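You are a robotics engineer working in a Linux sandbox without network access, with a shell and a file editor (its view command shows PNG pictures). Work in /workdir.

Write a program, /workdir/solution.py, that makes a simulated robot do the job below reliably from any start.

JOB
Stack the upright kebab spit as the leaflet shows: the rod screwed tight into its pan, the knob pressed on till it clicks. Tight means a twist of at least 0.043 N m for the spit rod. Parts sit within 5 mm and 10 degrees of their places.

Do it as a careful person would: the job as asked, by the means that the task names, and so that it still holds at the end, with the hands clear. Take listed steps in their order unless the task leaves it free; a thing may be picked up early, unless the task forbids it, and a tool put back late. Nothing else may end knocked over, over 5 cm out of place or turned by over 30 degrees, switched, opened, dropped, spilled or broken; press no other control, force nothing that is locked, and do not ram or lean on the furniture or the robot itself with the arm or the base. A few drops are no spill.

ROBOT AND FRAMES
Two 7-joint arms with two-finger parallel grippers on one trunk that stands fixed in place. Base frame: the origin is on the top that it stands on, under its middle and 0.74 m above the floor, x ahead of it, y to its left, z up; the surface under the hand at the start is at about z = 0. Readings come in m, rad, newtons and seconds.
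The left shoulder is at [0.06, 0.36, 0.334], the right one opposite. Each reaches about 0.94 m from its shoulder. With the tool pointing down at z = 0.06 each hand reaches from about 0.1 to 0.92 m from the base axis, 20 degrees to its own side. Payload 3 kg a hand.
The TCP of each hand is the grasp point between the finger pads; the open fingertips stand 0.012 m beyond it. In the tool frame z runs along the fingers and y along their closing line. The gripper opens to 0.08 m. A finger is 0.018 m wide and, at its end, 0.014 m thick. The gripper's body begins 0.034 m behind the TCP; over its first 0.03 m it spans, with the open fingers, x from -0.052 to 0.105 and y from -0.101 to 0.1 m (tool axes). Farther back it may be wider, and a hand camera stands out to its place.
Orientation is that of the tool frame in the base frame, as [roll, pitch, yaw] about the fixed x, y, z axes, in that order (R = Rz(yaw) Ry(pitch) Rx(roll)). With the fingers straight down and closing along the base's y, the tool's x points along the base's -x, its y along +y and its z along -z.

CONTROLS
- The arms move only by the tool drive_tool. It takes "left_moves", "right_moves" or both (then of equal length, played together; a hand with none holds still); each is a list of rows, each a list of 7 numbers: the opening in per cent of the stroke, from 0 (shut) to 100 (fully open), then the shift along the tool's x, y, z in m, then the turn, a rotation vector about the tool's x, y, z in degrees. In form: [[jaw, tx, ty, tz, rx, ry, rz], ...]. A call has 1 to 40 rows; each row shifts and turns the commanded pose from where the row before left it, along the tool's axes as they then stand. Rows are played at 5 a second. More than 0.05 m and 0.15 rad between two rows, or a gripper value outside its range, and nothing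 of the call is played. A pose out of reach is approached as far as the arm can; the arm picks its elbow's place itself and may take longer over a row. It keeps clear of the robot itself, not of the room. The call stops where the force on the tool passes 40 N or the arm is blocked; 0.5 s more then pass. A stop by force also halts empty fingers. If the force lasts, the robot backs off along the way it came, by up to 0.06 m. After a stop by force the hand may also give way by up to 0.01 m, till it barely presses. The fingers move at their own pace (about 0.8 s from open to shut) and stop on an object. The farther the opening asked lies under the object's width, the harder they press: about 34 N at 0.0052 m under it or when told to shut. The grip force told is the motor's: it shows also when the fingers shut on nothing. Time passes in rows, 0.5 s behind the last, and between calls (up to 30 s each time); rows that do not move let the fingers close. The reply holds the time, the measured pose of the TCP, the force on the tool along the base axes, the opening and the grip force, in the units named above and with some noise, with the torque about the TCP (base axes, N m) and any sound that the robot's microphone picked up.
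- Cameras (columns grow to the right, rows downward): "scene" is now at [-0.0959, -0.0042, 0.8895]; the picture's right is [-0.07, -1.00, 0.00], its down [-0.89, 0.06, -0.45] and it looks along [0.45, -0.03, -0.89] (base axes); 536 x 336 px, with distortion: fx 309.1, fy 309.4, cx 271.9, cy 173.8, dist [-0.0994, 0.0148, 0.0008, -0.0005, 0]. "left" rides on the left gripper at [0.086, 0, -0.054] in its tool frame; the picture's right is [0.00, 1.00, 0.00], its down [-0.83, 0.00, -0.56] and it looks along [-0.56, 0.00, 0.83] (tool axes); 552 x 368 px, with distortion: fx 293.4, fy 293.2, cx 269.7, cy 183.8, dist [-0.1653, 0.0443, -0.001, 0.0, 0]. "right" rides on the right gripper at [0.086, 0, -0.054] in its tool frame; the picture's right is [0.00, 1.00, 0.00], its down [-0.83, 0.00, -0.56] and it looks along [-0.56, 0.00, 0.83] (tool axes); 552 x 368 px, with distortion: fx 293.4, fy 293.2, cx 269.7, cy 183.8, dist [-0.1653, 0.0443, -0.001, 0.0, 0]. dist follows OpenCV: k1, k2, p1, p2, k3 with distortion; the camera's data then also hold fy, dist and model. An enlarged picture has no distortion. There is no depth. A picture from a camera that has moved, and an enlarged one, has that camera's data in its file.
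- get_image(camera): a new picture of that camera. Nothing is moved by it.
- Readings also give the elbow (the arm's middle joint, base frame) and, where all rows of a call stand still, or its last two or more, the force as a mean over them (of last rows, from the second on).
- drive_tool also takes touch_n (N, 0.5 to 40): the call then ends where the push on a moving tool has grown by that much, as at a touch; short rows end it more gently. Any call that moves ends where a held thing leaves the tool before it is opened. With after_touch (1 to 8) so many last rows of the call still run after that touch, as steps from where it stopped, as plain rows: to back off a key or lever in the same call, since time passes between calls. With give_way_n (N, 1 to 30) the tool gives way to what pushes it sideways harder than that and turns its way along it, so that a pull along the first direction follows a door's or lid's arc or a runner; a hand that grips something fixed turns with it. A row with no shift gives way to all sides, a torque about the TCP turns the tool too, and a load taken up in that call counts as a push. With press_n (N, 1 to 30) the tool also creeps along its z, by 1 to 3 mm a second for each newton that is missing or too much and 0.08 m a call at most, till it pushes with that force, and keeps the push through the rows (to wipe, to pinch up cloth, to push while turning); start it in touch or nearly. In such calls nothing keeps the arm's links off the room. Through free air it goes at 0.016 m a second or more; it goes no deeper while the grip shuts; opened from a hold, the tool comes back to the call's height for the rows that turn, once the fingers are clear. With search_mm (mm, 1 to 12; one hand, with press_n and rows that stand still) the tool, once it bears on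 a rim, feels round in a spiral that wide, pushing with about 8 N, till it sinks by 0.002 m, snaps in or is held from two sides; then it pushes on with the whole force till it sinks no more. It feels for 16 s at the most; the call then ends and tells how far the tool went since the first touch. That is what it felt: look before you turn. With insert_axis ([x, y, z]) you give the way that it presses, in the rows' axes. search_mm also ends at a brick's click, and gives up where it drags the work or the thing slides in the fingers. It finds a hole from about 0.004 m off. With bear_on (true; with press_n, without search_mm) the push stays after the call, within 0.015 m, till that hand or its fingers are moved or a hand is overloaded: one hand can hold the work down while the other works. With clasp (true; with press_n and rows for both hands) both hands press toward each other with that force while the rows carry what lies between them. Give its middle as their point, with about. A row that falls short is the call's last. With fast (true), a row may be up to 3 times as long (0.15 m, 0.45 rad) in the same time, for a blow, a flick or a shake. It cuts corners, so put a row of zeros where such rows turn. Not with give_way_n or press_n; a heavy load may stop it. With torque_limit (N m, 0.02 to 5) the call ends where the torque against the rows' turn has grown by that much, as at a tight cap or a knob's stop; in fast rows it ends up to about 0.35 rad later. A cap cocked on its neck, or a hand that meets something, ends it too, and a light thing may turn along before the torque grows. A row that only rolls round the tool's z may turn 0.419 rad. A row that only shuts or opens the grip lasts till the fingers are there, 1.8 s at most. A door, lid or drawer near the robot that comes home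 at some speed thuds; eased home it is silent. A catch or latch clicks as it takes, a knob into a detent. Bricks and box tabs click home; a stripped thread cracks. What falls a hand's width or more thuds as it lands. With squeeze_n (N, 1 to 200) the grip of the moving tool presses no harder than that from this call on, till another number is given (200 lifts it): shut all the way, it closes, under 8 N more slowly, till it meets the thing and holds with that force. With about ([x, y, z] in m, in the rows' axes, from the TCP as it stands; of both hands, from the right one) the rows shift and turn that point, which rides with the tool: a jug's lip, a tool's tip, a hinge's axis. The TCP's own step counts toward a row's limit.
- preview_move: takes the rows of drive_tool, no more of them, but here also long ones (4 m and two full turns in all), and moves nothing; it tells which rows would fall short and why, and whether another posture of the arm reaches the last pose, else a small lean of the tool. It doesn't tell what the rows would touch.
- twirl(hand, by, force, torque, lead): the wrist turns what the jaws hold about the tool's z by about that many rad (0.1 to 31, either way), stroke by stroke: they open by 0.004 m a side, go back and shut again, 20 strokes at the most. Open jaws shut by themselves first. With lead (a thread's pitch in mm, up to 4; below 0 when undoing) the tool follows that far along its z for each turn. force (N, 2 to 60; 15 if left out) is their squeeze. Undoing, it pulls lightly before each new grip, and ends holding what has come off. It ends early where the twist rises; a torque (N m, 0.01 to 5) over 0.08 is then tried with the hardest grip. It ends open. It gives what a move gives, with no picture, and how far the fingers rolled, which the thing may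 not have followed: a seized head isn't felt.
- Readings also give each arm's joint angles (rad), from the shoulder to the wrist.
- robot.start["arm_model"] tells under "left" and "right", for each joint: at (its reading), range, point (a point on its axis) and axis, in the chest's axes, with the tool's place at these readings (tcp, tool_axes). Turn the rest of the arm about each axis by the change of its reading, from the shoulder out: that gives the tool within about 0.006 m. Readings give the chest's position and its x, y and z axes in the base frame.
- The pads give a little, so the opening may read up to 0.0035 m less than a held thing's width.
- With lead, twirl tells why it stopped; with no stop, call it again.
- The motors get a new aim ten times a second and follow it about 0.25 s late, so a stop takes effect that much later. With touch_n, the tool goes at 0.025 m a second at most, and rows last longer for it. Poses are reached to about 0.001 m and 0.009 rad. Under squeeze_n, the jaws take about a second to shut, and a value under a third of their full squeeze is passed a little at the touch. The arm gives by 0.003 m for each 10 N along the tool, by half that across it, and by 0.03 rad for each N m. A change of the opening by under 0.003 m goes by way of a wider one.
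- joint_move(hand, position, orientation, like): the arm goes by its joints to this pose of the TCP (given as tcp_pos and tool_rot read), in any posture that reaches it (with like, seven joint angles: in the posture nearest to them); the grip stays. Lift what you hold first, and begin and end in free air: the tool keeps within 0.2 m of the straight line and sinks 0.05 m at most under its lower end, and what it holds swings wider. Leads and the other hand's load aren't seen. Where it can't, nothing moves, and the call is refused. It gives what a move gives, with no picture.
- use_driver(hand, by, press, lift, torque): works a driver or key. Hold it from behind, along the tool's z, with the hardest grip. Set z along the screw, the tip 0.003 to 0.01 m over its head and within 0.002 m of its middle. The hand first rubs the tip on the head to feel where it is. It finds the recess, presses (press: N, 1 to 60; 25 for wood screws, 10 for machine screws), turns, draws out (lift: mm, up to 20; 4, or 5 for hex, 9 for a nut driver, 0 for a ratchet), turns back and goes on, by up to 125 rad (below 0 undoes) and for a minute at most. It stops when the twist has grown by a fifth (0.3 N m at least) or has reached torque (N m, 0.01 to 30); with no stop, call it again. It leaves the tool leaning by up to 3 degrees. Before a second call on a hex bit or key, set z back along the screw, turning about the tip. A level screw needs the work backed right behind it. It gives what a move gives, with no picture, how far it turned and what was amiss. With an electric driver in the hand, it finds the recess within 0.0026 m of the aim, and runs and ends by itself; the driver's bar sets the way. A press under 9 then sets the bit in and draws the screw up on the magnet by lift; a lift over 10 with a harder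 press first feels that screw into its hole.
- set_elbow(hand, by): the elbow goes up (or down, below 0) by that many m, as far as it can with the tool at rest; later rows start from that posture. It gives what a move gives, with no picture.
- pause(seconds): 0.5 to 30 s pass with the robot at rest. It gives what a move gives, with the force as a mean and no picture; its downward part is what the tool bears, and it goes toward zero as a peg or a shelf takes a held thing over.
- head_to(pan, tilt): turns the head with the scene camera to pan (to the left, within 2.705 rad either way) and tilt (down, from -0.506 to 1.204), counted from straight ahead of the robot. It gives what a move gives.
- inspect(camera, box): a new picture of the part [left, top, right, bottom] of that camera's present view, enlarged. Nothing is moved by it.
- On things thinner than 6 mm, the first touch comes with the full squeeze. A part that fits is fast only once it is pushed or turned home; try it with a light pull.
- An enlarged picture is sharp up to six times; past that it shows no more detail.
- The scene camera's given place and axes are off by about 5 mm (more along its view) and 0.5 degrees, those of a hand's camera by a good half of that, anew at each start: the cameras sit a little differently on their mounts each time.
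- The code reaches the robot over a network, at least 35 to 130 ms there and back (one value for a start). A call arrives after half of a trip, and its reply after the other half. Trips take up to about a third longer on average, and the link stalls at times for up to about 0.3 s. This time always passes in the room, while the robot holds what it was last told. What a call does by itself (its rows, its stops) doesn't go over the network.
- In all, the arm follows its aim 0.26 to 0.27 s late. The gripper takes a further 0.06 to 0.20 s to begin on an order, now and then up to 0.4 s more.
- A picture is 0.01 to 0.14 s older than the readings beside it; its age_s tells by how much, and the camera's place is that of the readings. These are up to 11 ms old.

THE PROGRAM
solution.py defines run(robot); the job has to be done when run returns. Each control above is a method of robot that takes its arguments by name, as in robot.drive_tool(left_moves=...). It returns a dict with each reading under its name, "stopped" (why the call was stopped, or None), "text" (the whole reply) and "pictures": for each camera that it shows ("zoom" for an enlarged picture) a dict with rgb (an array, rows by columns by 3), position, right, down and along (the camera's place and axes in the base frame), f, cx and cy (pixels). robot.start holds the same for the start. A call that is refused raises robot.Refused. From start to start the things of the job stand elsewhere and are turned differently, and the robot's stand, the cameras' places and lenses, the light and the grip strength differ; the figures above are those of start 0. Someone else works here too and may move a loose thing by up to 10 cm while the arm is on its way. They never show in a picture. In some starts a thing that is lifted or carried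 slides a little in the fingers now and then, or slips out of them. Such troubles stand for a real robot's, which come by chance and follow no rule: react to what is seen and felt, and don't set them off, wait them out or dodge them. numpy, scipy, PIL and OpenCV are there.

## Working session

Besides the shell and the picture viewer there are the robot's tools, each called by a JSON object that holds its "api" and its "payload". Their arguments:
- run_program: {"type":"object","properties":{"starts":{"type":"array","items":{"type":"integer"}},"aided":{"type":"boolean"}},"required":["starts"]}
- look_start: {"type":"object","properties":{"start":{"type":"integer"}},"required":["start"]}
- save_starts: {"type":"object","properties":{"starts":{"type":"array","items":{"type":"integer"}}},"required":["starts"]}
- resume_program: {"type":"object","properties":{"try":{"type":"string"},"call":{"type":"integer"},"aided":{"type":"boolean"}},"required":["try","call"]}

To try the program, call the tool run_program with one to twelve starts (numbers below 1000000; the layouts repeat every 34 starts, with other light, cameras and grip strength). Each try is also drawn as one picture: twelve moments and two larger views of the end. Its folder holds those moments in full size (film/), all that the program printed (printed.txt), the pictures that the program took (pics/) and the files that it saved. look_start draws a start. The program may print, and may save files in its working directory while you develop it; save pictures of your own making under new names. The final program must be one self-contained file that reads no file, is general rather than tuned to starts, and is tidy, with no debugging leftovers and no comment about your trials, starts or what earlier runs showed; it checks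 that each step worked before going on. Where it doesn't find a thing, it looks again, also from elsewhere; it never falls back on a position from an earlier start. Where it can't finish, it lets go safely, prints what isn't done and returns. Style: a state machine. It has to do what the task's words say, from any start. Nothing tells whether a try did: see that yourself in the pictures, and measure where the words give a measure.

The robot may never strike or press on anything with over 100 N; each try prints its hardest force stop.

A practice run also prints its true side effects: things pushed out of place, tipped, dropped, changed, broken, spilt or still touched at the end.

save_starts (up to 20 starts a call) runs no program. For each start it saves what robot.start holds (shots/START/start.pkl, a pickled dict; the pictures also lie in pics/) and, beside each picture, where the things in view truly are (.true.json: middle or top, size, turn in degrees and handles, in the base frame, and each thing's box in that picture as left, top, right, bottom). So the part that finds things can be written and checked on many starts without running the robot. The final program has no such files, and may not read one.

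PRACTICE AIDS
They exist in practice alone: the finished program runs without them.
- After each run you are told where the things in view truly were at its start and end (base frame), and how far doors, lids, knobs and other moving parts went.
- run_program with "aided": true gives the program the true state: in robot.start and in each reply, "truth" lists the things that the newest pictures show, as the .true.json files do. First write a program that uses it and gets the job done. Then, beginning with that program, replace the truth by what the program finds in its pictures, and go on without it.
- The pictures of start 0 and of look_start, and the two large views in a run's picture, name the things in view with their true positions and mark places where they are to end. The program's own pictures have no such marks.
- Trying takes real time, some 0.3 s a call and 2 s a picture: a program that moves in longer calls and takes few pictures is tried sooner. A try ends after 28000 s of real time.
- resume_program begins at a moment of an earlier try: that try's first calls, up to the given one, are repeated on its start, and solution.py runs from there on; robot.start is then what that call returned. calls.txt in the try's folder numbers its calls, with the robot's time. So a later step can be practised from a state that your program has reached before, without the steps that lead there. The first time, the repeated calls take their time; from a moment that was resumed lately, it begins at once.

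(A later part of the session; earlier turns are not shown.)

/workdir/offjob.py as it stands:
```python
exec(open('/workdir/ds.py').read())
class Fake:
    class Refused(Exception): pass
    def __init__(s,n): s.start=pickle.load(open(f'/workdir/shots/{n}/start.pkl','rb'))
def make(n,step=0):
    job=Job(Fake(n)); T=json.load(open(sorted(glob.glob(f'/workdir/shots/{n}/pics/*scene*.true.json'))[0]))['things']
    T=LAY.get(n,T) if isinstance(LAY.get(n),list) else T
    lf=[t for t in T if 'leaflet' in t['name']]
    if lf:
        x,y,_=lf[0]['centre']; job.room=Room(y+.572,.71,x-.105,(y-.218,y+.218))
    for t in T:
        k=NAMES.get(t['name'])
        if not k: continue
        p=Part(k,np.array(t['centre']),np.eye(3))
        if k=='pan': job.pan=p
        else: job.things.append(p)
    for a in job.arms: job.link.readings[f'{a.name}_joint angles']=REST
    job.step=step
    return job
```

View /workdir/tmp/overlay.png

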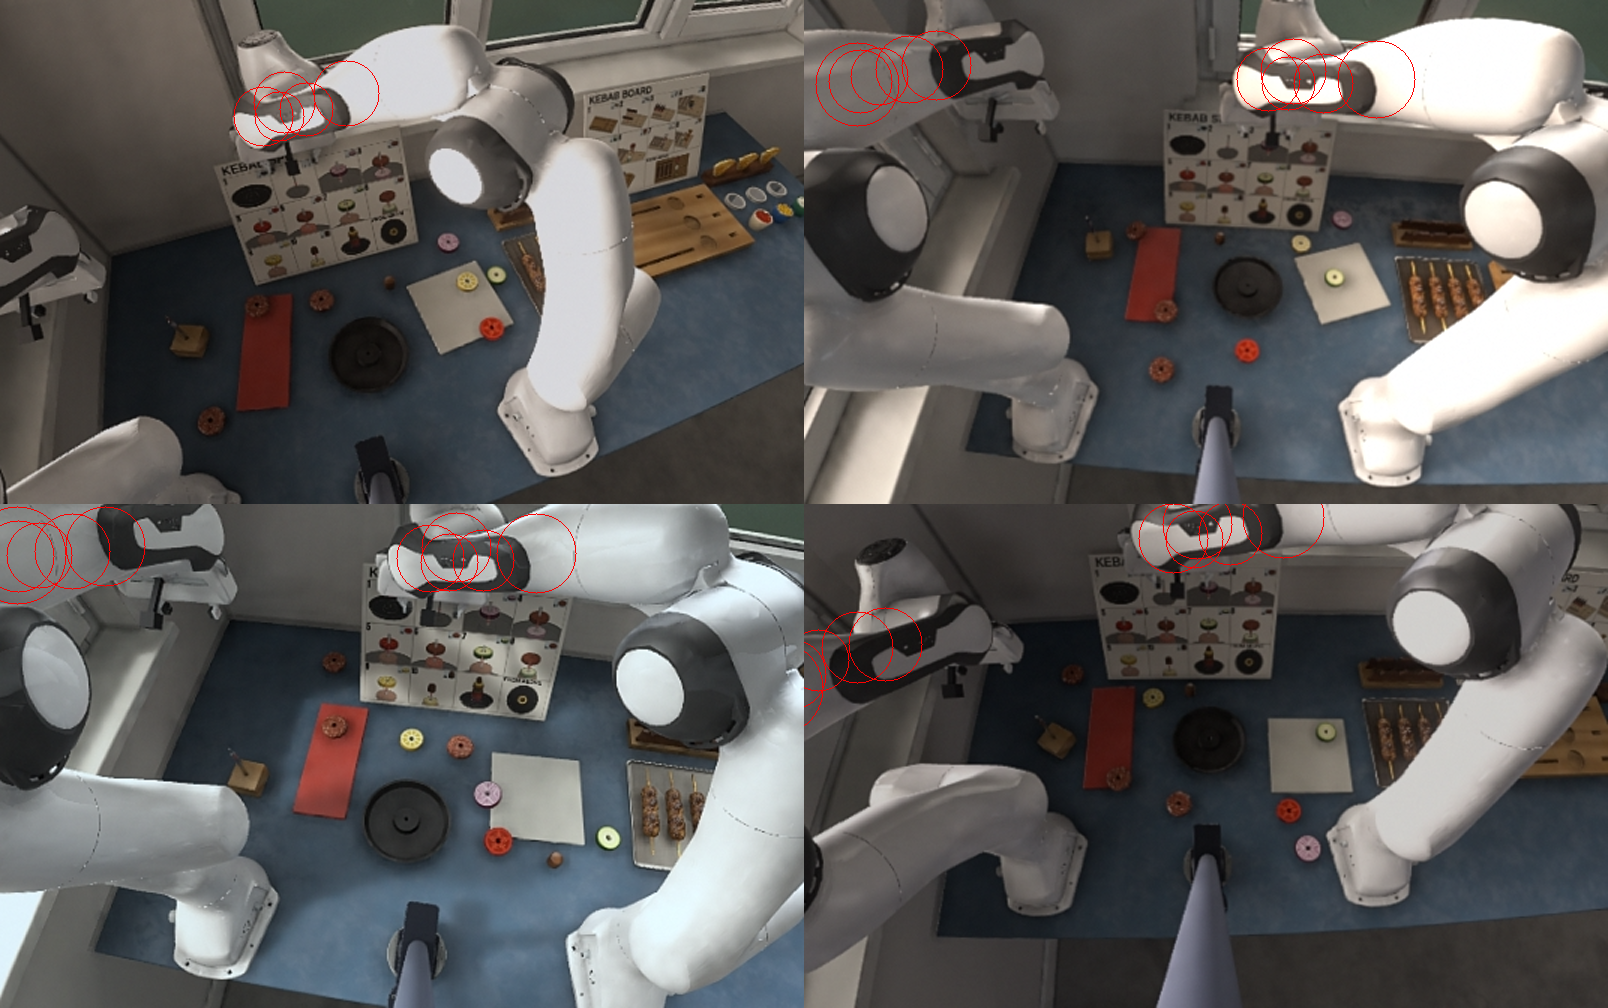

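```bash
cd /workdir && ls && cmp solution.py tmp/final_073.py && wc -l src/*.py && cat t93.py
```

```text
__pycache__
brief.py
build.sh
dev_col.py
dev_drop.py
dev_force.py
dev_grip.py
dev_hinge.py
dev_log.py
dev_mast.py
dev_peek.py
dev_push.py
dev_relay.py
dev_resume.py
dev_rod.py
dev_sill.py
dev_slip.py
dev_stub.py
dev_survey.py
ds.py
ex1.py
ex10.py
ex11.py
ex2.py
ex3.py
ex4.py
ex5.py
ex6.py
ex7.py
ex8.py
ex9.py
exlib.py
layouts.pkl
mont.py
offjob.py
pics
rodlib.py
runs
shapefit.py
shots
solution.py
src
start0
sub.py
t1.py
t10.py
t11.py
t12.py
t13.py
t14.py
t15.py
t16.py
t17.py
t18.py
t19.py
t2.py
t20.py
t21.py
t22.py
t23.py
t24.py
t25.py
t26.py
t27.py
t28.py
t29.py
t3.py
t30.py
t31.py
t32.py
t33.py
t34.py
t35.py
t36.py
t37.py
t38.py
t39.py
t4.py
t40.py
t41.py
t42.py
t43.py
t44.py
t45.py
t46.py
t47.py
t48.py
t49.py
t5.py
t50.py
t51.py
t52.py
t53.py
t54.py
t55.py
t56.py
t57.py
t58.py
t59.py
t6.py
t60.py
t61.py
t62.py
t63.py
t64.py
t65.py
t66.py
t67.py
t68.py
t69.py
t7.py
t70.py
t71.py
t72.py
t73.py
t74.py
t75.py
t76.py
t77.py
t78.py
t79.py
t8.py
t80.py
t81.py
t82.py
t83.py
t84.py
t85.py
t86.py
t87.py
t88.py
t89.py
t90.py
t91.py
t92.py
t93.py
tmp
  157 src/a_head.py
   88 src/b_view.py
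  261 src/c_plan.py
  108 src/d_see.py
  269 src/d_shape.py
   99 src/e_arm.py
  742 src/f_job.py
 1724 total
exec(open('/workdir/offjob.py').read())
ims=[]
COL={1:(255,0,0),2:(255,255,0),3:(0,255,0),4:(0,255,255),5:(0,0,255),6:(255,0,255)}
for n in map(int,sys.argv[2:]):
    job=Job(Fake(n)); p=job.link.readings['pictures']['scene']; v=View(p,np.ones(3)); S=1.5
    im=cv2.resize(np.ascontiguousarray(p['rgb'][...,::-1]),None,fx=S,fy=S,interpolation=cv2.INTER_CUBIC)
    for a in job.arms:
        for c,r,l in zip(*a.chain.balls(a.posture)):
            if str(l) in sys.argv[1]: cv2.circle(im,tuple(int(u) for u in (v.project(c)+.5)*S),int(r/v.metres_per_pixel(c)*S*.93),COL[l],1)
    ims.append(im)
mont(ims,2,'tmp/overlay.png')
```

```bash
cd /workdir && cat src/c_plan.py
```

```text
# ---------------------------------------------------------------- arms and room

UPPER_ARM = np.array([0.0825, 0.0, 0.316])
FOREARM = np.array([-0.0825, 0.0, 0.384])
WRIST_TO_TCP = np.array([-0.088, 0.0, 0.207])
REST = np.array([0.0, -0.55, 0.0, 1.5, 0.0, 1.3, 0.0])
STROKE = 0.08
FINGERTIP = 0.012
PALM = 0.034
COLUMN = 0.107

# Balls (x, y, z, radius) that cover each link, from the foot to the hand, in the link's own frame.
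LINK_BALLS = [
    [(-0.09, 0, -0.28, 0.085), (-0.01, 0, -0.27, 0.08)],
    [(0, -0.074, 0, 0.056), (0, -0.03, 0, 0.058), (0, -0.03, -0.065, 0.058), (0, 0, -0.12, 0.058),
     (0, 0, -0.18, 0.058)],
    [(0, 0.03, 0, 0.058), (0, 0.074, 0, 0.056), (0, 0.03, 0.065, 0.058), (0, 0, 0.12, 0.058), (0, 0, 0.17, 0.058)],
    [(0, 0, 0.215, 0.058), (0.02, 0.015, 0.26, 0.058), (0.0825, 0.06, 0.316, 0.054), (0.0825, 0.02, 0.316, 0.056)],
    [(0, -0.02, 0, 0.056), (0, -0.06, 0, 0.054), (-0.06, -0.015, 0.055, 0.058), (-0.0825, 0, 0.1, 0.058),
     (-0.0825, 0, 0.159, 0.056)],
    [(0, 0.04, -0.18, 0.048), (0, 0.075, -0.125, 0.04), (0, 0.088, -0.065, 0.04), (0, 0.035, 0, 0.054),
     (0, 0.08, 0, 0.052)],
    [(0, -0.01, 0, 0.05), (-0.088, 0, -0.035, 0.048), (-0.088, 0, 0.015, 0.048), (-0.04, 0, -0.02, 0.05)],
    [(0, 0, -0.135, 0.047), (0.088, 0, -0.064, 0.025), (0.055, 0, -0.09, 0.022), (-0.032, 0, -0.064, 0.022)]
    + [(0, y, z, r) for y in (-0.078, -0.04, 0, 0.04, 0.078) for z, r in ((-0.058, 0.025), (-0.088, 0.031))],
]
FLANGE_BALLS = [(0, y, -0.125, 0.03) for y in (-0.06, 0.06)]
FINGER_BALLS = [(0, y, z, 0.014) for y in (-0.047, 0, 0.047) for z in (0, -0.022)]
# Balls that cover the head's mast: its foot, the plate above that, the head and the pole.
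MAST_BALLS = np.array([(0, 0, 0.022, 0.056), (0.059, -0.011, 0.099, 0.021), (0.059, 0.011, 0.099, 0.021),
                       (0.03, 0, 0.099, 0.03), (-0.055, 0, 0.105, 0.045), (-0.12, 0, 0.9, 0.11)]
                      + [(-0.13 * s, 0, 0.09 + 0.72 * s, 0.036) for s in np.linspace(0, 1, 15)])


class Chain:
    """Kinematics of one arm. Every method takes arrays of postures."""

    def __init__(self, model, chest):
        self.signs = np.where(np.arange(7) % 2, 1.0, np.sign(model["axis"][0][2]))
        self.shoulder = np.add(chest, model["point"][0])
        self.low, self.high = np.array(model["range"]).T

    def frames(self, q):
        q = np.asarray(q, float) * self.signs
        rots = [np.broadcast_to(np.eye(3), q.shape[:-1] + (3, 3))]
        for i, axis in enumerate("zyzyzyz"):
            rots.append(rots[-1] @ turn(axis, q[..., i]))
        elbow = self.shoulder + rots[3] @ UPPER_ARM
        wrist = elbow + rots[4] @ FOREARM
        shoulder = np.broadcast_to(self.shoulder, elbow.shape)
        return [shoulder] * 4 + [elbow, wrist, wrist, wrist + rots[6] @ WRIST_TO_TCP], rots

    def pose(self, q):
        origins, rots = self.frames(q)
        return origins[7], rots[7]

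    def balls(self, q, extra=()):
        """Centres, radii and link numbers of the arm's balls; the extra ones ride on the tool as link 8."""
        origins, rots = self.frames(q)
        groups = [np.reshape(g, (-1, 4)) for g in LINK_BALLS + [FLANGE_BALLS + list(extra)]]
        centres = [o[..., None, :] + g[:, :3] @ transposed(r)
                   for o, r, g in zip(origins + origins[7:], rots + rots[7:], groups)]
        links = np.repeat(np.arange(9), [len(g) for g in groups])
        return np.concatenate(centres, -2), np.concatenate(groups)[:, 3], links

    def solve(self, position, rotation, q7, branch):
        """Postures for tool poses, given the last joint and one of four branches; NaN where there is none."""
        q7 = q7 * self.signs[6]
        r6 = rotation @ turn("z", -q7)
        wrist = position - self.shoulder - r6 @ WRIST_TO_TCP
        a, b = np.linalg.norm(UPPER_ARM), np.linalg.norm(FOREARM)
        straight = math.atan2(UPPER_ARM[0], UPPER_ARM[2]) - math.atan2(FOREARM[0], FOREARM[2])
        with np.errstate(invalid="ignore"):
            q4 = straight + np.arccos(((wrist ** 2).sum(-1) - a * a - b * b) / (2 * a * b))
            v4 = -(turn("y", -q4) @ UPPER_ARM + FOREARM)
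            v6 = -apply(transposed(r6), wrist)
            q5 = np.arcsin(-v6[..., 1] / v4[..., 0])
        q5 = np.where(branch % 2, np.sign(q5) * np.pi - q5, q5)
        q6 = np.arctan2(v4[..., 0] * np.cos(q5), v4[..., 2]) - np.arctan2(v6[..., 0], v6[..., 2])
        q6 = (q6 + 1.5) % (2 * np.pi) - 1.5
        r3 = r6 @ turn("y", -q6) @ turn("z", -q5) @ turn("y", -q4)
        sign = np.where(branch // 2, -1.0, 1.0)
        q1 = np.arctan2(sign * r3[..., 1, 2], sign * r3[..., 0, 2])
        q2 = sign * np.arccos(np.clip(r3[..., 2, 2], -1, 1))
        q3 = np.arctan2(sign * r3[..., 2, 1], -sign * r3[..., 2, 0])
        return np.stack(np.broadcast_arrays(q1, q2, q3, q4, q5, q6, q7), -1) * self.signs

    def slack(self, q):
        """How far the joints are from their ends and the elbow from being stretched."""
        return np.nan_to_num(np.minimum(np.minimum(q - self.low, self.high - q).min(-1), (q[..., 3] - 0.6) / 2), nan=-1)

    def nearest(self, position, rotation, q):
        """The posture for a tool pose that lies nearest to q, or None."""
        q7 = q[6] + np.linspace(-0.6, 0.6, 81)
        options = self.solve(position, rotation, q7[:, None], np.arange(4)).reshape(-1, 7)
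        options = options[self.slack(options) > 0.04]
        if not len(options):
            return None
        return options[np.argmin(np.linalg.norm(options - q, axis=1) + 0.02 / self.slack(options))]


def ball_gap(centres, radii, other_centres, other_radii):
    """The least distance between two sets of balls."""
    squares = ((centres ** 2).sum(-1)[..., None] + (other_centres ** 2).sum(-1)[..., None, :]
               - 2 * centres @ transposed(other_centres))
    return (np.sqrt(np.maximum(squares, 0)) - radii[:, None] - other_radii).min((-1, -2))


class Room:
    """What the arms have to keep clear of. The defaults are the narrowest room, for use before the survey."""
    SILL_DEPTH, SILL_FOOT, SILL_TOP = 0.056, 0.19, 0.255
    LEAFLET_DEPTH, LEAFLET_HEIGHT = 0.2, 0.27
    LEAFLET_FACE = unit(np.array([-0.265, 0.0, 0.14]))

    def __init__(self, side_wall=0.52, back_wall=0.7, leaflet_front=0.47, leaflet_sides=(-0.3, 0.4)):
        self.side_wall, self.back_wall = side_wall, back_wall
        self.leaflet_front, self.leaflet_sides = leaflet_front, leaflet_sides
        self.far_right = leaflet_sides[0] - 0.17   # what lies beyond this hardly belongs to the leaflet

    def to_leaflet(self, x, y, z):
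        ahead = x - self.leaflet_front
        return np.max([ahead * self.LEAFLET_FACE[0] + z * self.LEAFLET_FACE[2], z - self.LEAFLET_HEIGHT,
                       self.leaflet_sides[0] - y, y - self.leaflet_sides[1], ahead - self.LEAFLET_DEPTH], 0)

    def hides(self, eye, points):
        """Which points lie in or behind the leaflet or a wall."""
        rays = points + np.linspace(0, 0.3, 7)[:, None, None, None] * unit(eye - points)
        return ((self.to_leaflet(*np.moveaxis(rays, -1, 0)).min(0) < 0.004)
                | (points[..., 0] > self.back_wall) | (points[..., 1] > self.side_wall))

    def gap(self, centres, radii, links, posts):
        """The least distance from the arm's balls to the walls and sills, the leaflet, the table and the posts."""
        x, y, z = np.moveaxis(centres, -1, 0)
        to_wall = np.minimum(self.side_wall - y, self.back_wall - x)
        to_sill = np.hypot(np.maximum(to_wall - self.SILL_DEPTH, 0), z - np.clip(z, self.SILL_FOOT, self.SILL_TOP))
        gaps = [to_wall, to_sill, self.to_leaflet(x, y, z), z - np.where(links >= 7, 0.014, 0.06)]
        for px, py, radius, top in posts:
            gaps.append(np.hypot(np.maximum(np.hypot(x - px, y - py) - radius, 0), np.maximum(z - top, 0)))
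        return np.where(links >= 3, np.min(gaps, 0) - radii, np.inf).min(-1)


class Planner:
    """Chooses postures and paths for one arm among upright posts (x, y, radius, top) and the other arm's balls."""
    TIGHT, ROOMY = 0.006, (0.03, 0.018, 0.01)

    def __init__(self, chain, room, posts, other_balls):
        self.chain, self.room, self.posts = chain, room, posts
        self.fixed = (np.concatenate([other_balls[0], MAST_BALLS[:, :3]]),
                      np.concatenate([other_balls[1] + 0.012, MAST_BALLS[:, 3] + 0.003]))
        self.random = np.random.default_rng(0)

    def gap(self, centres, radii, links):
        """The least distance from balls of this arm to the room, the mast, the other arm and both arms' columns."""
        moving = links >= 2
        gaps = [self.room.gap(centres, radii, links, self.posts),
                ball_gap(centres[..., moving, :], radii[moving], *self.fixed)]
        for side, first_link in ((1, 5), (-1, 3)):
            offset = centres - self.chain.shoulder * [1, side, 1]
            to_column = np.hypot(np.hypot(offset[..., 0], offset[..., 1]), np.maximum(offset[..., 2] + 0.03, 0))
            gaps.append((to_column - radii - COLUMN)[..., (links >= first_link) & (links < 8)].min(-1))
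        return np.min(gaps, 0)

    def clearance(self, q, extra=()):
        centres, radii, links = self.chain.balls(q, extra)
        gap = self.gap(centres, radii, links)
        for outer, inner in ((links >= 6, links <= 2), (links == 5, links <= 1), (links >= 7, np.isin(links, (3, 4)))):
            own = ball_gap(centres[..., outer, :], radii[outer], centres[..., inner, :], radii[inner])
            gap = np.minimum(gap, 2 * (own - 0.012))
        return gap

    def postures(self, positions, rotations, costs, near, extra=(), pull=0.25):
        """Yields (cost, pose number, posture) for the tool poses given, the best first, one posture for each pose."""
        hand = np.array(LINK_BALLS[7] + FLANGE_BALLS + list(extra))
        links = np.where(np.arange(len(hand)) < len(LINK_BALLS[7]), 7, 8)
        room = self.gap(positions[:, None] + hand[:, :3] @ transposed(rotations), hand[:, 3], links)
        number = np.flatnonzero((room > self.TIGHT) & np.isfinite(costs))
        q7 = np.arange(self.chain.low[6] + 0.1, self.chain.high[6] - 0.1, 0.1)
        q = self.chain.solve(positions[number, None, None], rotations[number, None, None], q7[:, None], np.arange(4))
        number, q = np.repeat(number, 4 * len(q7)), q.reshape(-1, 7)
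        usable = self.chain.slack(q) > 0.06
        q, number = q[usable], number[usable]
        cost = (costs[number] + 0.1 / self.chain.slack(q) + 0.35 * q[:, 4] ** 2 + 0.2 * q[:, 2] ** 2
                + pull * np.linalg.norm(q - near, axis=1))
        order = np.argsort(cost + 0.02 / np.minimum(room[number], 0.06))
        seen = set()
        for first in range(0, len(order), 1000):
            batch = order[first:first + 1000]
            gap = self.clearance(q[batch], extra)
            batch, gap = batch[gap > self.TIGHT], gap[gap > self.TIGHT]
            total = cost[batch] + 0.02 / np.minimum(gap, 0.06)
            for i in np.argsort(total):
                if number[batch[i]] not in seen:
                    seen.add(number[batch[i]])
                    yield total[i], number[batch[i]], q[batch[i]]

    def follow(self, q, shift, extra=()):
        """The posture that a straight shift of the tool leads to from q, or None if the way is not clear."""
        position, rotation = self.chain.pose(q)
        steps = math.ceil(np.linalg.norm(shift) / 0.015)
        for i in range(1, steps + 1):
            after = self.chain.nearest(position + shift * i / steps, rotation, q)
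            if after is None or np.abs(after - q).max() > 0.3 or self.clearance(after, extra) < self.TIGHT:
                return None
            q = after
        return q

    def path(self, start, goal, extra=()):
        """Postures that lead from start to goal in straight joint moves, with as much room as can be had; or None."""
        for roomy in self.ROOMY:
            routes = list(itertools.islice(self.routes(start, goal, extra, roomy), 6))
            if routes:
                return self.in_legs(min(routes, key=lambda r: (np.linalg.norm(np.diff(r, axis=0), axis=1) + 0.3).sum()))
        return None

    def routes(self, start, goal, extra, roomy):
        """Yields routes that keep that much room, except near their ends. Grows a tree from either end."""
        ends = np.array([start, goal])
        end_gaps = self.clearance(ends, extra) - 0.004

        def advance(a, b):
            q = np.linspace(a, b, 2 + int(np.abs(b - a).max() / 0.04))
            needed = (end_gaps + 0.03 * np.linalg.norm(q[:, None] - ends, axis=-1)).min(-1)
            blocked = np.flatnonzero(self.clearance(q, extra) < np.minimum(needed, roomy))
            return q[blocked[0] * 2 // 3] if len(blocked) else b

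        def grow(tree, aim):
            route = min(tree, key=lambda r: np.abs(r[-1] - aim).sum())
            tree.append(route + [advance(route[-1], aim)])
            return tree[-1]

        def shortened(route):
            if len(route) < 3:
                return route
            far = next(k for k in range(len(route) - 1, 0, -1) if k == 1 or advance(route[0], route[k]) is route[k])
            return route[:1] + shortened(route[far:])

        if advance(start, goal) is goal:
            yield [start, goal]
            return
        trees = [[start]], [[goal]]
        for i in range(900):
            aim = self.random.dirichlet([1, 1, 0.5]) @ [start, goal, REST]
            aim = np.clip(aim + self.random.normal(0, 0.2 + i / 900, 7), self.chain.low + 0.1, self.chain.high - 0.1)
            aim[3] = max(aim[3], 0.8)
            one = grow(trees[i % 2], aim)
            other = grow(trees[1 - i % 2], one[-1])
            if other[-1] is one[-1]:
                yield shortened((one + other[-2::-1])[::-1 if i % 2 else 1])

    def in_legs(self, route):
        """Cuts a route into legs along which the tool stays near a straight line."""
        legs = []
        for a, b in zip(route, route[1:]):
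            places = self.chain.pose(np.linspace(a, b, 9))[0]
            bow = np.linalg.norm(places - np.linspace(places[0], places[-1], 9), axis=1).max()
            sink = min(places[0, 2], places[-1, 2]) - places[:, 2].min()
            split = bow > 0.08 or sink > 0.02 or np.abs(b - a).max() > 2.0
            legs += self.in_legs([a, (a + b) / 2, b]) if split else [b]
        return legs
```

```bash
cd /workdir && python3 t93.py 123456 0 27 29 5 && cat offjob.py t89.py t91.py t92.py t85.py t86.py dev_log.py
```

```text
exec(open('/workdir/ds.py').read())
class Fake:
    class Refused(Exception): pass
    def __init__(s,n): s.start=pickle.load(open(f'/workdir/shots/{n}/start.pkl','rb'))
def make(n,step=0):
    job=Job(Fake(n)); T=json.load(open(sorted(glob.glob(f'/workdir/shots/{n}/pics/*scene*.true.json'))[0]))['things']
    T=LAY.get(n,T) if isinstance(LAY.get(n),list) else T
    lf=[t for t in T if 'leaflet' in t['name']]
    if lf:
        x,y,_=lf[0]['centre']; job.room=Room(y+.572,.71,x-.105,(y-.218,y+.218))
    for t in T:
        k=NAMES.get(t['name'])
        if not k: continue
        p=Part(k,np.array(t['centre']),np.eye(3))
        if k=='pan': job.pan=p
        else: job.things.append(p)
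    for a in job.arms: job.link.readings[f'{a.name}_joint angles']=REST
    job.step=step
    return job
exec(open('/workdir/offjob.py').read())
np.set_printoptions(precision=3)
J=make(1020); C={a.name:a.chain for a in J.arms}
def gaps(h,q,qo):
    o='right' if h=='left' else 'left'; c,r,l=C[h].balls(q,FINGER_BALLS); co,ro,lo=C[o].balls(qo,FINGER_BALLS); out={}
    def g(a,ra,la,b,rb,lb):
        d=np.linalg.norm(a[:,None]-b,axis=-1)-ra[:,None]-rb; i,j=np.unravel_index(d.argmin(),d.shape); return f'{d[i,j]*1000:.0f}({la[i]}-{lb[j]})'
    m=l>=2
    out['mast']=g(c[m],r[m],l[m],MAST_BALLS[:,:3],MAST_BALLS[:,3],range(99))
    out['other']=g(c[m],r[m],l[m],co,ro,lo)
    for n,(a,b) in dict(own1=(l>=6,l<=2),own2=(l==5,l<=1),own3=(l>=7,np.isin(l,(3,4))),own4=(l>=7,l==5),own5=(l==5,l==2)).items(): out[n]=g(c[a],r[a],l[a],c[b],r[b],l[b])
    off=c-C[h].shoulder; col=np.hypot(np.hypot(off[:,0],off[:,1]),np.maximum(off[:,2]+.03,0))-r-COLUMN; k=(l>=5)&(l<8); out['col']=f'{col[k].min()*1000:.0f}({l[k][col[k].argmin()]})'
    return ' '.join(f'{k}={v}' for k,v in out.items() if int(v.split('(')[0])<45)
if __name__=='__main__':
  for run in sys.argv[1:]:
    print('==',run)
    for m in pickle.load(open(f'runs/{run}/moves.pkl','rb')):
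        h=m['args'].get('hand') or ('left' if 'left_moves' in m['args'] else 'right'); i=h=='right'
        if m.get('refused'):
            q=np.array(m['args']['like']); print(m['t'],m['state'],h,'REFUSED from',m['before'][i],gaps(h,m['before'][i],m['before'][1-i]),'\n      to',q,gaps(h,q,m['before'][1-i]),'| mid',gaps(h,(q+m['before'][i])/2,m['before'][1-i]))
        elif 'blocked' in (m['stopped'] or ''):
            print(m['t'],m['state'],h,m['control'],'BLOCKED from',m['before'][i],C[h].pose(m['before'][i])[0],gaps(h,m['before'][i],m['before'][1-i]),'\n      at',m['after'][i],C[h].pose(m['after'][i])[0],gaps(h,m['after'][i],m['after'][1-i]),m['force'][i])
import sys; sys.argv=sys.argv[:1]; exec(open('/workdir/t90.py').read())
def feats(h,q,qo):
    o='right' if h=='left' else 'left'; c,r,l=C[h].balls(q,FINGER_BALLS); co,ro,lo=C[o].balls(qo,FINGER_BALLS); F={}
    d=np.linalg.norm(c[:,None]-c,axis=-1)-r[:,None]-r
    off=c-C[h].shoulder
    for i in range(4,9):
        for j in range(0,min(i-1,5)): F[f'{i}-{j}']=d[np.ix_(l==i,l==j)].min()
        for top in (-.03,0,.05,.1): F[f'{i}-axis{top}']=(np.hypot(np.hypot(off[:,0],off[:,1]),np.maximum(off[:,2]-top,0))-r)[l==i].min()
    F['other']=(np.linalg.norm(c[:,None]-co,axis=-1)-r[:,None]-ro).min()
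    off=c-C[o].shoulder; F['oaxis']=(np.hypot(np.hypot(off[:,0],off[:,1]),np.maximum(off[:,2],0))-r).min()
    return F
FF=[feats(d[0],d[1],d[3]) for d in D]; y=np.array([d[4] for d in D]); fold=np.array([d[1][3]>2.2 for d in D]); print(len(D),y.sum(),(y&fold).sum())
res=[]
for k in FF[0]:
    x=np.array([f[k] for f in FF]); res.append(min((int(((x[fold]<=t)!=y[fold]).sum()),round(float(t),3)) for t in x[y&fold])+(k,))
print(sorted(res)[:8])
k=sorted(res)[0][2]; x=np.array([f[k] for f in FF])
print(k,'ref',np.sort(x[y&fold]).round(3)); print('ok',np.sort(x[~y])[:40].round(3))
for k in ('other','oaxis'):
    x=np.array([f[k] for f in FF]); print(k,'ref',np.sort(x[y&~fold]).round(3),'ok',np.sort(x[~y])[:15].round(3))
import sys; sys.argv=sys.argv[:1]; exec(open('/workdir/t90.py').read())
U={}
for d in D:
    if d[1][3]>2.2: k=(d[0],)+tuple(d[1].round(2)); U[k]=(d[0],d[1],d[4] and U.get(k,(0,0,True))[2])
U=list(U.values()); y=np.array([u[2] for u in U]); print(len(U),y.sum())
G=np.stack(grid(np.arange(-.12,.121,.02),np.arange(-.12,.121,.02),np.arange(-.26,.11,.02)),-1)
for link in (4,5,6,7):
    P=np.array([(lambda o,r: o[link]+G@r[link].T-C[u[0]].shoulder)(*C[u[0]].frames(u[1])) for u in U])
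    for top in (-.2,-.1,-.05,0,.05):
        X=np.hypot(np.hypot(P[...,0],P[...,1]),np.maximum(P[...,2]-top,0)); o=np.argsort(X,0); Y=y[o]
        err=np.cumsum(~Y,0)+y.sum()-np.cumsum(Y,0); i,j=np.unravel_index(err.argmin(),err.shape)
        print(link,top,err.min(),(err.min(0)==err.min()).sum(),G[j].round(2),X[o[i,j],j].round(3))
"""natural layouts: grasp cost for each thing, viewing postures, start path"""
import os,sys; os.environ['OMP_NUM_THREADS']='1'; os.environ['OPENBLAS_NUM_THREADS']='1'
exec(open('/workdir/offjob.py').read())
import multiprocessing as mp
def one(n):
    try: job=make(n,1)
    except Exception as e: return n,None
    if job.pan is None: return n,None
    out={}
    for p in list(job.things):
        if p.kind=='holder': continue
        job.step=STEPS.index(p.kind)
        if p.kind=='rod':
            q=Part.standing('rod',p.centre,ROD_FOOT_IN_HOLDER); job.part=p; job.replace_part(q); p=q
        arm,g=job.best_grasp(p)
        job.arm=job.eye=arm
        v=job.view_posture(p.centre,.18)
        out[f'{p.kind}{p.centre[:2].round(2)}']=(round(g.cost,1) if g else None, v is not None, round(job.room.side_wall-p.centre[1],3))
    return n,out
with mp.get_context('fork').Pool(2) as pool: R=dict(pool.map(one,range(1020,1052)))
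pickle.dump(R,open(sys.argv[1],'wb'))
"""start postures: clearance and path to REST with the default room"""
import os,sys; os.environ['OMP_NUM_THREADS']='1'; os.environ['OPENBLAS_NUM_THREADS']='1'
exec(open('/workdir/offjob.py').read())
import multiprocessing as mp
def one(n):
    job=Job(Fake(n)); R=job.link.readings; out=[]
    for arm in job.arms[::-1]:
        (x,y,z),rot=arm.pose; q=arm.posture
        if y>arm.chain.shoulder[1]:
            goal=np.array([x,max(arm.chain.shoulder[1],y-.25),z+.05])
            for p in np.linspace([x,y,z],goal,20):
                q2=arm.chain.nearest(p,rot,q); q=q if q2 is None else q2
            R[f'{arm.name}_joint angles']=q
    for arm in job.arms:
        pl=job.planner(arm); c=pl.clearance(arm.posture,FINGER_BALLS); legs=pl.path(arm.posture,REST,FINGER_BALLS)
        out.append((round(float(c),3),legs and len(legs),arm.pose[0].round(2).tolist())); R[f'{arm.name}_joint angles']=REST
    return n,out
N=sorted(int(d) for d in os.listdir('shots'))
with mp.get_context('fork').Pool(2) as pool: R=dict(pool.map(one,N))
print(len(R),'no path:',[n for n in R if not all(o[1] for o in R[n])])
for i in (0,1):
    print(sorted((R[n][i],n) for n in R)[:6]); print(np.bincount([R[n][i][1] or 0 for n in R]))


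# ---- development harness (not part of the final program)
import pickle, sys, time
np.set_printoptions(precision=4, suppress=True, linewidth=190)
LOG = []; JOB = [None]; TRUTH = [[]]; STATE = ['']
NAMES = {'spit drip pan': 'pan', 'onion slice': 'onion', 'kefta patty': 'patty', 'tomato slice': 'tomato', 'zucchini slice': 'zucchini',
         'lemon slice': 'lemon', 'spit rod': 'rod', 'spit knob': 'knob', 'rod holder': 'holder'}
_out = open('log.txt', 'w'); _print = print
def print(*a, **k):
    _print(*a, **k, file=_out, flush=True)
    if a and isinstance(a[0], str) and (a[0].startswith(('Not done', 'The spit')) or a[0].split(':')[0] in STEPS): _print(' '.join(map(str, a))[:110])
_call = Link.call
MOVES = []
def _logged(self, control, **arguments):
    Q = lambda: [np.array(self.readings[f'{h}_joint angles']) for h in ('left', 'right')]
    m = dict(state=STATE[0], kind=JOB[0].kind, control=control, args=arguments, before=Q(), t=self.readings['clock'])
    if control in ('joint_move', 'drive_tool', 'twirl'): MOVES.append(m)
    try:
        reply = _call(self, control, **arguments); m.update(after=Q(), stopped=reply.get('stopped'), width=[self.readings[f'{h}_width'] for h in ('left', 'right')], force=[self.readings[f'{h}_force'] for h in ('left', 'right')])
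    except Retry as e:
        m.update(refused=str(e))
        print('    REFUSED', STATE[0], e, arguments.get('position')); raise
    job = JOB[0]
    if 'truth' in reply: TRUTH[0] = reply['truth']
    if reply.get('pictures'):
        cam = arguments['camera']; pic = list(reply['pictures'].values())[0]
        arm = {a.name: a for a in job.arms}.get(cam)
        LOG.append(dict(state=STATE[0], kind=job.kind, step=job.step, cam=cam, control=control, pic={k: v for k, v in pic.items() if k != 'rgb'},
                        tool=arm and arm.pose, width=arm and float(arm.read('width')), truth=reply.get('truth'), mount=arm and arm.mount_error,
                        part=job.part and (job.part.centre, job.part.axis), held=job.held and (job.held.centre, job.held.axis), pan=job.pan and job.pan.centre))
    extra = [l for l in reply['text'].split('\n') if not l.startswith(('left_', 'right_', 'chest', 'head pan', 'clock', 'truth', 'stops so far', 'hardest press', 'stopped')) and 'joints allow' not in l and l.strip()]
    for a in job.arms:
        if np.linalg.norm(a.read('force')) > 12 and STATE[0] != 'press_knob': print(f"    HIGH FORCE [{STATE[0]}] {control} {a.name} F={a.read('force')} p={a.pose[0]} q={a.posture}")
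    if not reply.get('pictures') and (reply.get('stopped') or extra):
        a = job.arm
        print(f"    [{STATE[0]}] {control} t={reply['clock']} p={a.pose[0]} F={a.read('force')} w={a.read('width')}", f'foot={job.foot_height:.4f} {((job.held.out_of(*a.pose).at(0) - job.pan.centre)[:2] * 1000).round(1)}' if job.held else '', (reply.get('stopped') or '').split('; the commanded')[0].replace('the force on the tool changed by as much as was asked', 'TOUCH')[:140], [e[:140] for e in extra])
    return reply
Link.call = _logged
def _wrap(name):
    f = getattr(Job, name)
    def g(self, *a, **k):
        STATE[0] = name; t0 = time.process_time()
        try: return f(self, *a, **k)
        finally:
            if name in ('survey', 'search', 'calibrate', 'screw_rod', 'verify', 'recover', 'finish') or time.process_time() - t0 > 8: print(f"{self.link.readings['clock']:.0f}s {name} {self.kind} {self.arm.name} pics={len(LOG)} cpu={time.process_time() - t0:.1f}")
    setattr(Job, name, g)
for _n in 'withdraw survey search calibrate choose examine grasp lift raise_rod carry seat_rod screw_rod thread_slice set_knob press_knob verify recover lay_down finish give_up'.split():
    if hasattr(Job, _n): _wrap(_n)
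def _true(kind, near):
    c = [t for t in TRUTH[0] if NAMES.get(t['name']) == kind]
    if not c: return ''
    t = min(c, key=lambda t: np.linalg.norm(np.subtract(t['centre'], near)))
    return f"err {((near - t['centre']) * 1000).round(1)} tilt {t['tilt']}"
def _spy(name, show):
    f = globals()[name]
    def g(*a, **k):
        r = f(*a, **k); print('      ' + name, show(r, *a)); return r
    globals()[name] = g
_fit = fit; LAST = [None]
def fit(*a, **k):
    r = _fit(*a, **k); r[0].support = r[1].round(2); return r
def _tilt(p): return round(math.degrees(angle_between(p.axis, UP)), 1)
_spy('fit_loose', lambda r, v, g: f"{g.kind} {r[0].centre} tilt {_tilt(r[0])} s={r[1].round(2)} {_true(g.kind, r[0].centre)}")
_spy('fit_pan', lambda r, v, g, s: r and f"{STATE[0]} d={((r.centre - g.centre)[:2] * 1000).round(1)} s={r.support} {_true('pan', r.centre)}")
_spy('fit_held', lambda r, v, g: r and f"d={(v.tool[1].T @ (r.at(0) - g.at(0)) * 1000).round(1)} tip={np.degrees(v.tool[1].T @ (r.axis - g.axis))[:2].round(1)} s={r.support} {_true(g.kind, r.centre)}")
_spy('fit_held_rod', lambda r, v, g, f, reach: r and f"d={(v.tool[1].T @ (r.at(0) - g.at(0)) * 1000).round(1)} {_true(g.kind, r.centre)}")
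_spy('fit_on_spit', lambda r, v, k, p, low: r and f"dz={(r.at(0)[2] - low) * 1000:.1f} s={r.support} {_true(k, r.centre)}")
_hover = Job.hover
def _hover_logged(self, plan):
    print(f"  HOVER {plan.part.kind} {self.arm.name} lean={math.degrees(math.asin(plan.rotation[2, 0])):.0f} cost={plan.cost:.1f} z={plan.position[2] - plan.part.at(0)[2]:.4f}"); return _hover(self, plan)
Job.hover = _hover_logged
_note = Job.note
def _note_logged(self, found):
    print('  THINGS', ' '.join(f"{t.kind[:3]} {s:.2f} {t.centre[:2].round(2)}" for s, t in found if t.kind != 'knob' or s > .72)); return _note(self, found)
Job.note = _note_logged
_feel = Job.feel_in
def _feel_logged(self, *a):
    r = _feel(self, *a); print('  IN', self.kind, (r * 1000).round(1), f'foot {self.foot_height:.4f}', ((self.held.out_of(*self.arm.pose).at(0) - self.pan.centre)[:2] * 1000).round(1)); return r
Job.feel_in = _feel_logged
def run(robot):
    JOB[0] = Job(robot); TRUTH[0] = robot.start.get('truth', [])
    try: JOB[0].run()
    finally: pickle.dump(LOG, open('log.pkl', 'wb')); pickle.dump(MOVES, open('moves.pkl', 'wb'))
```

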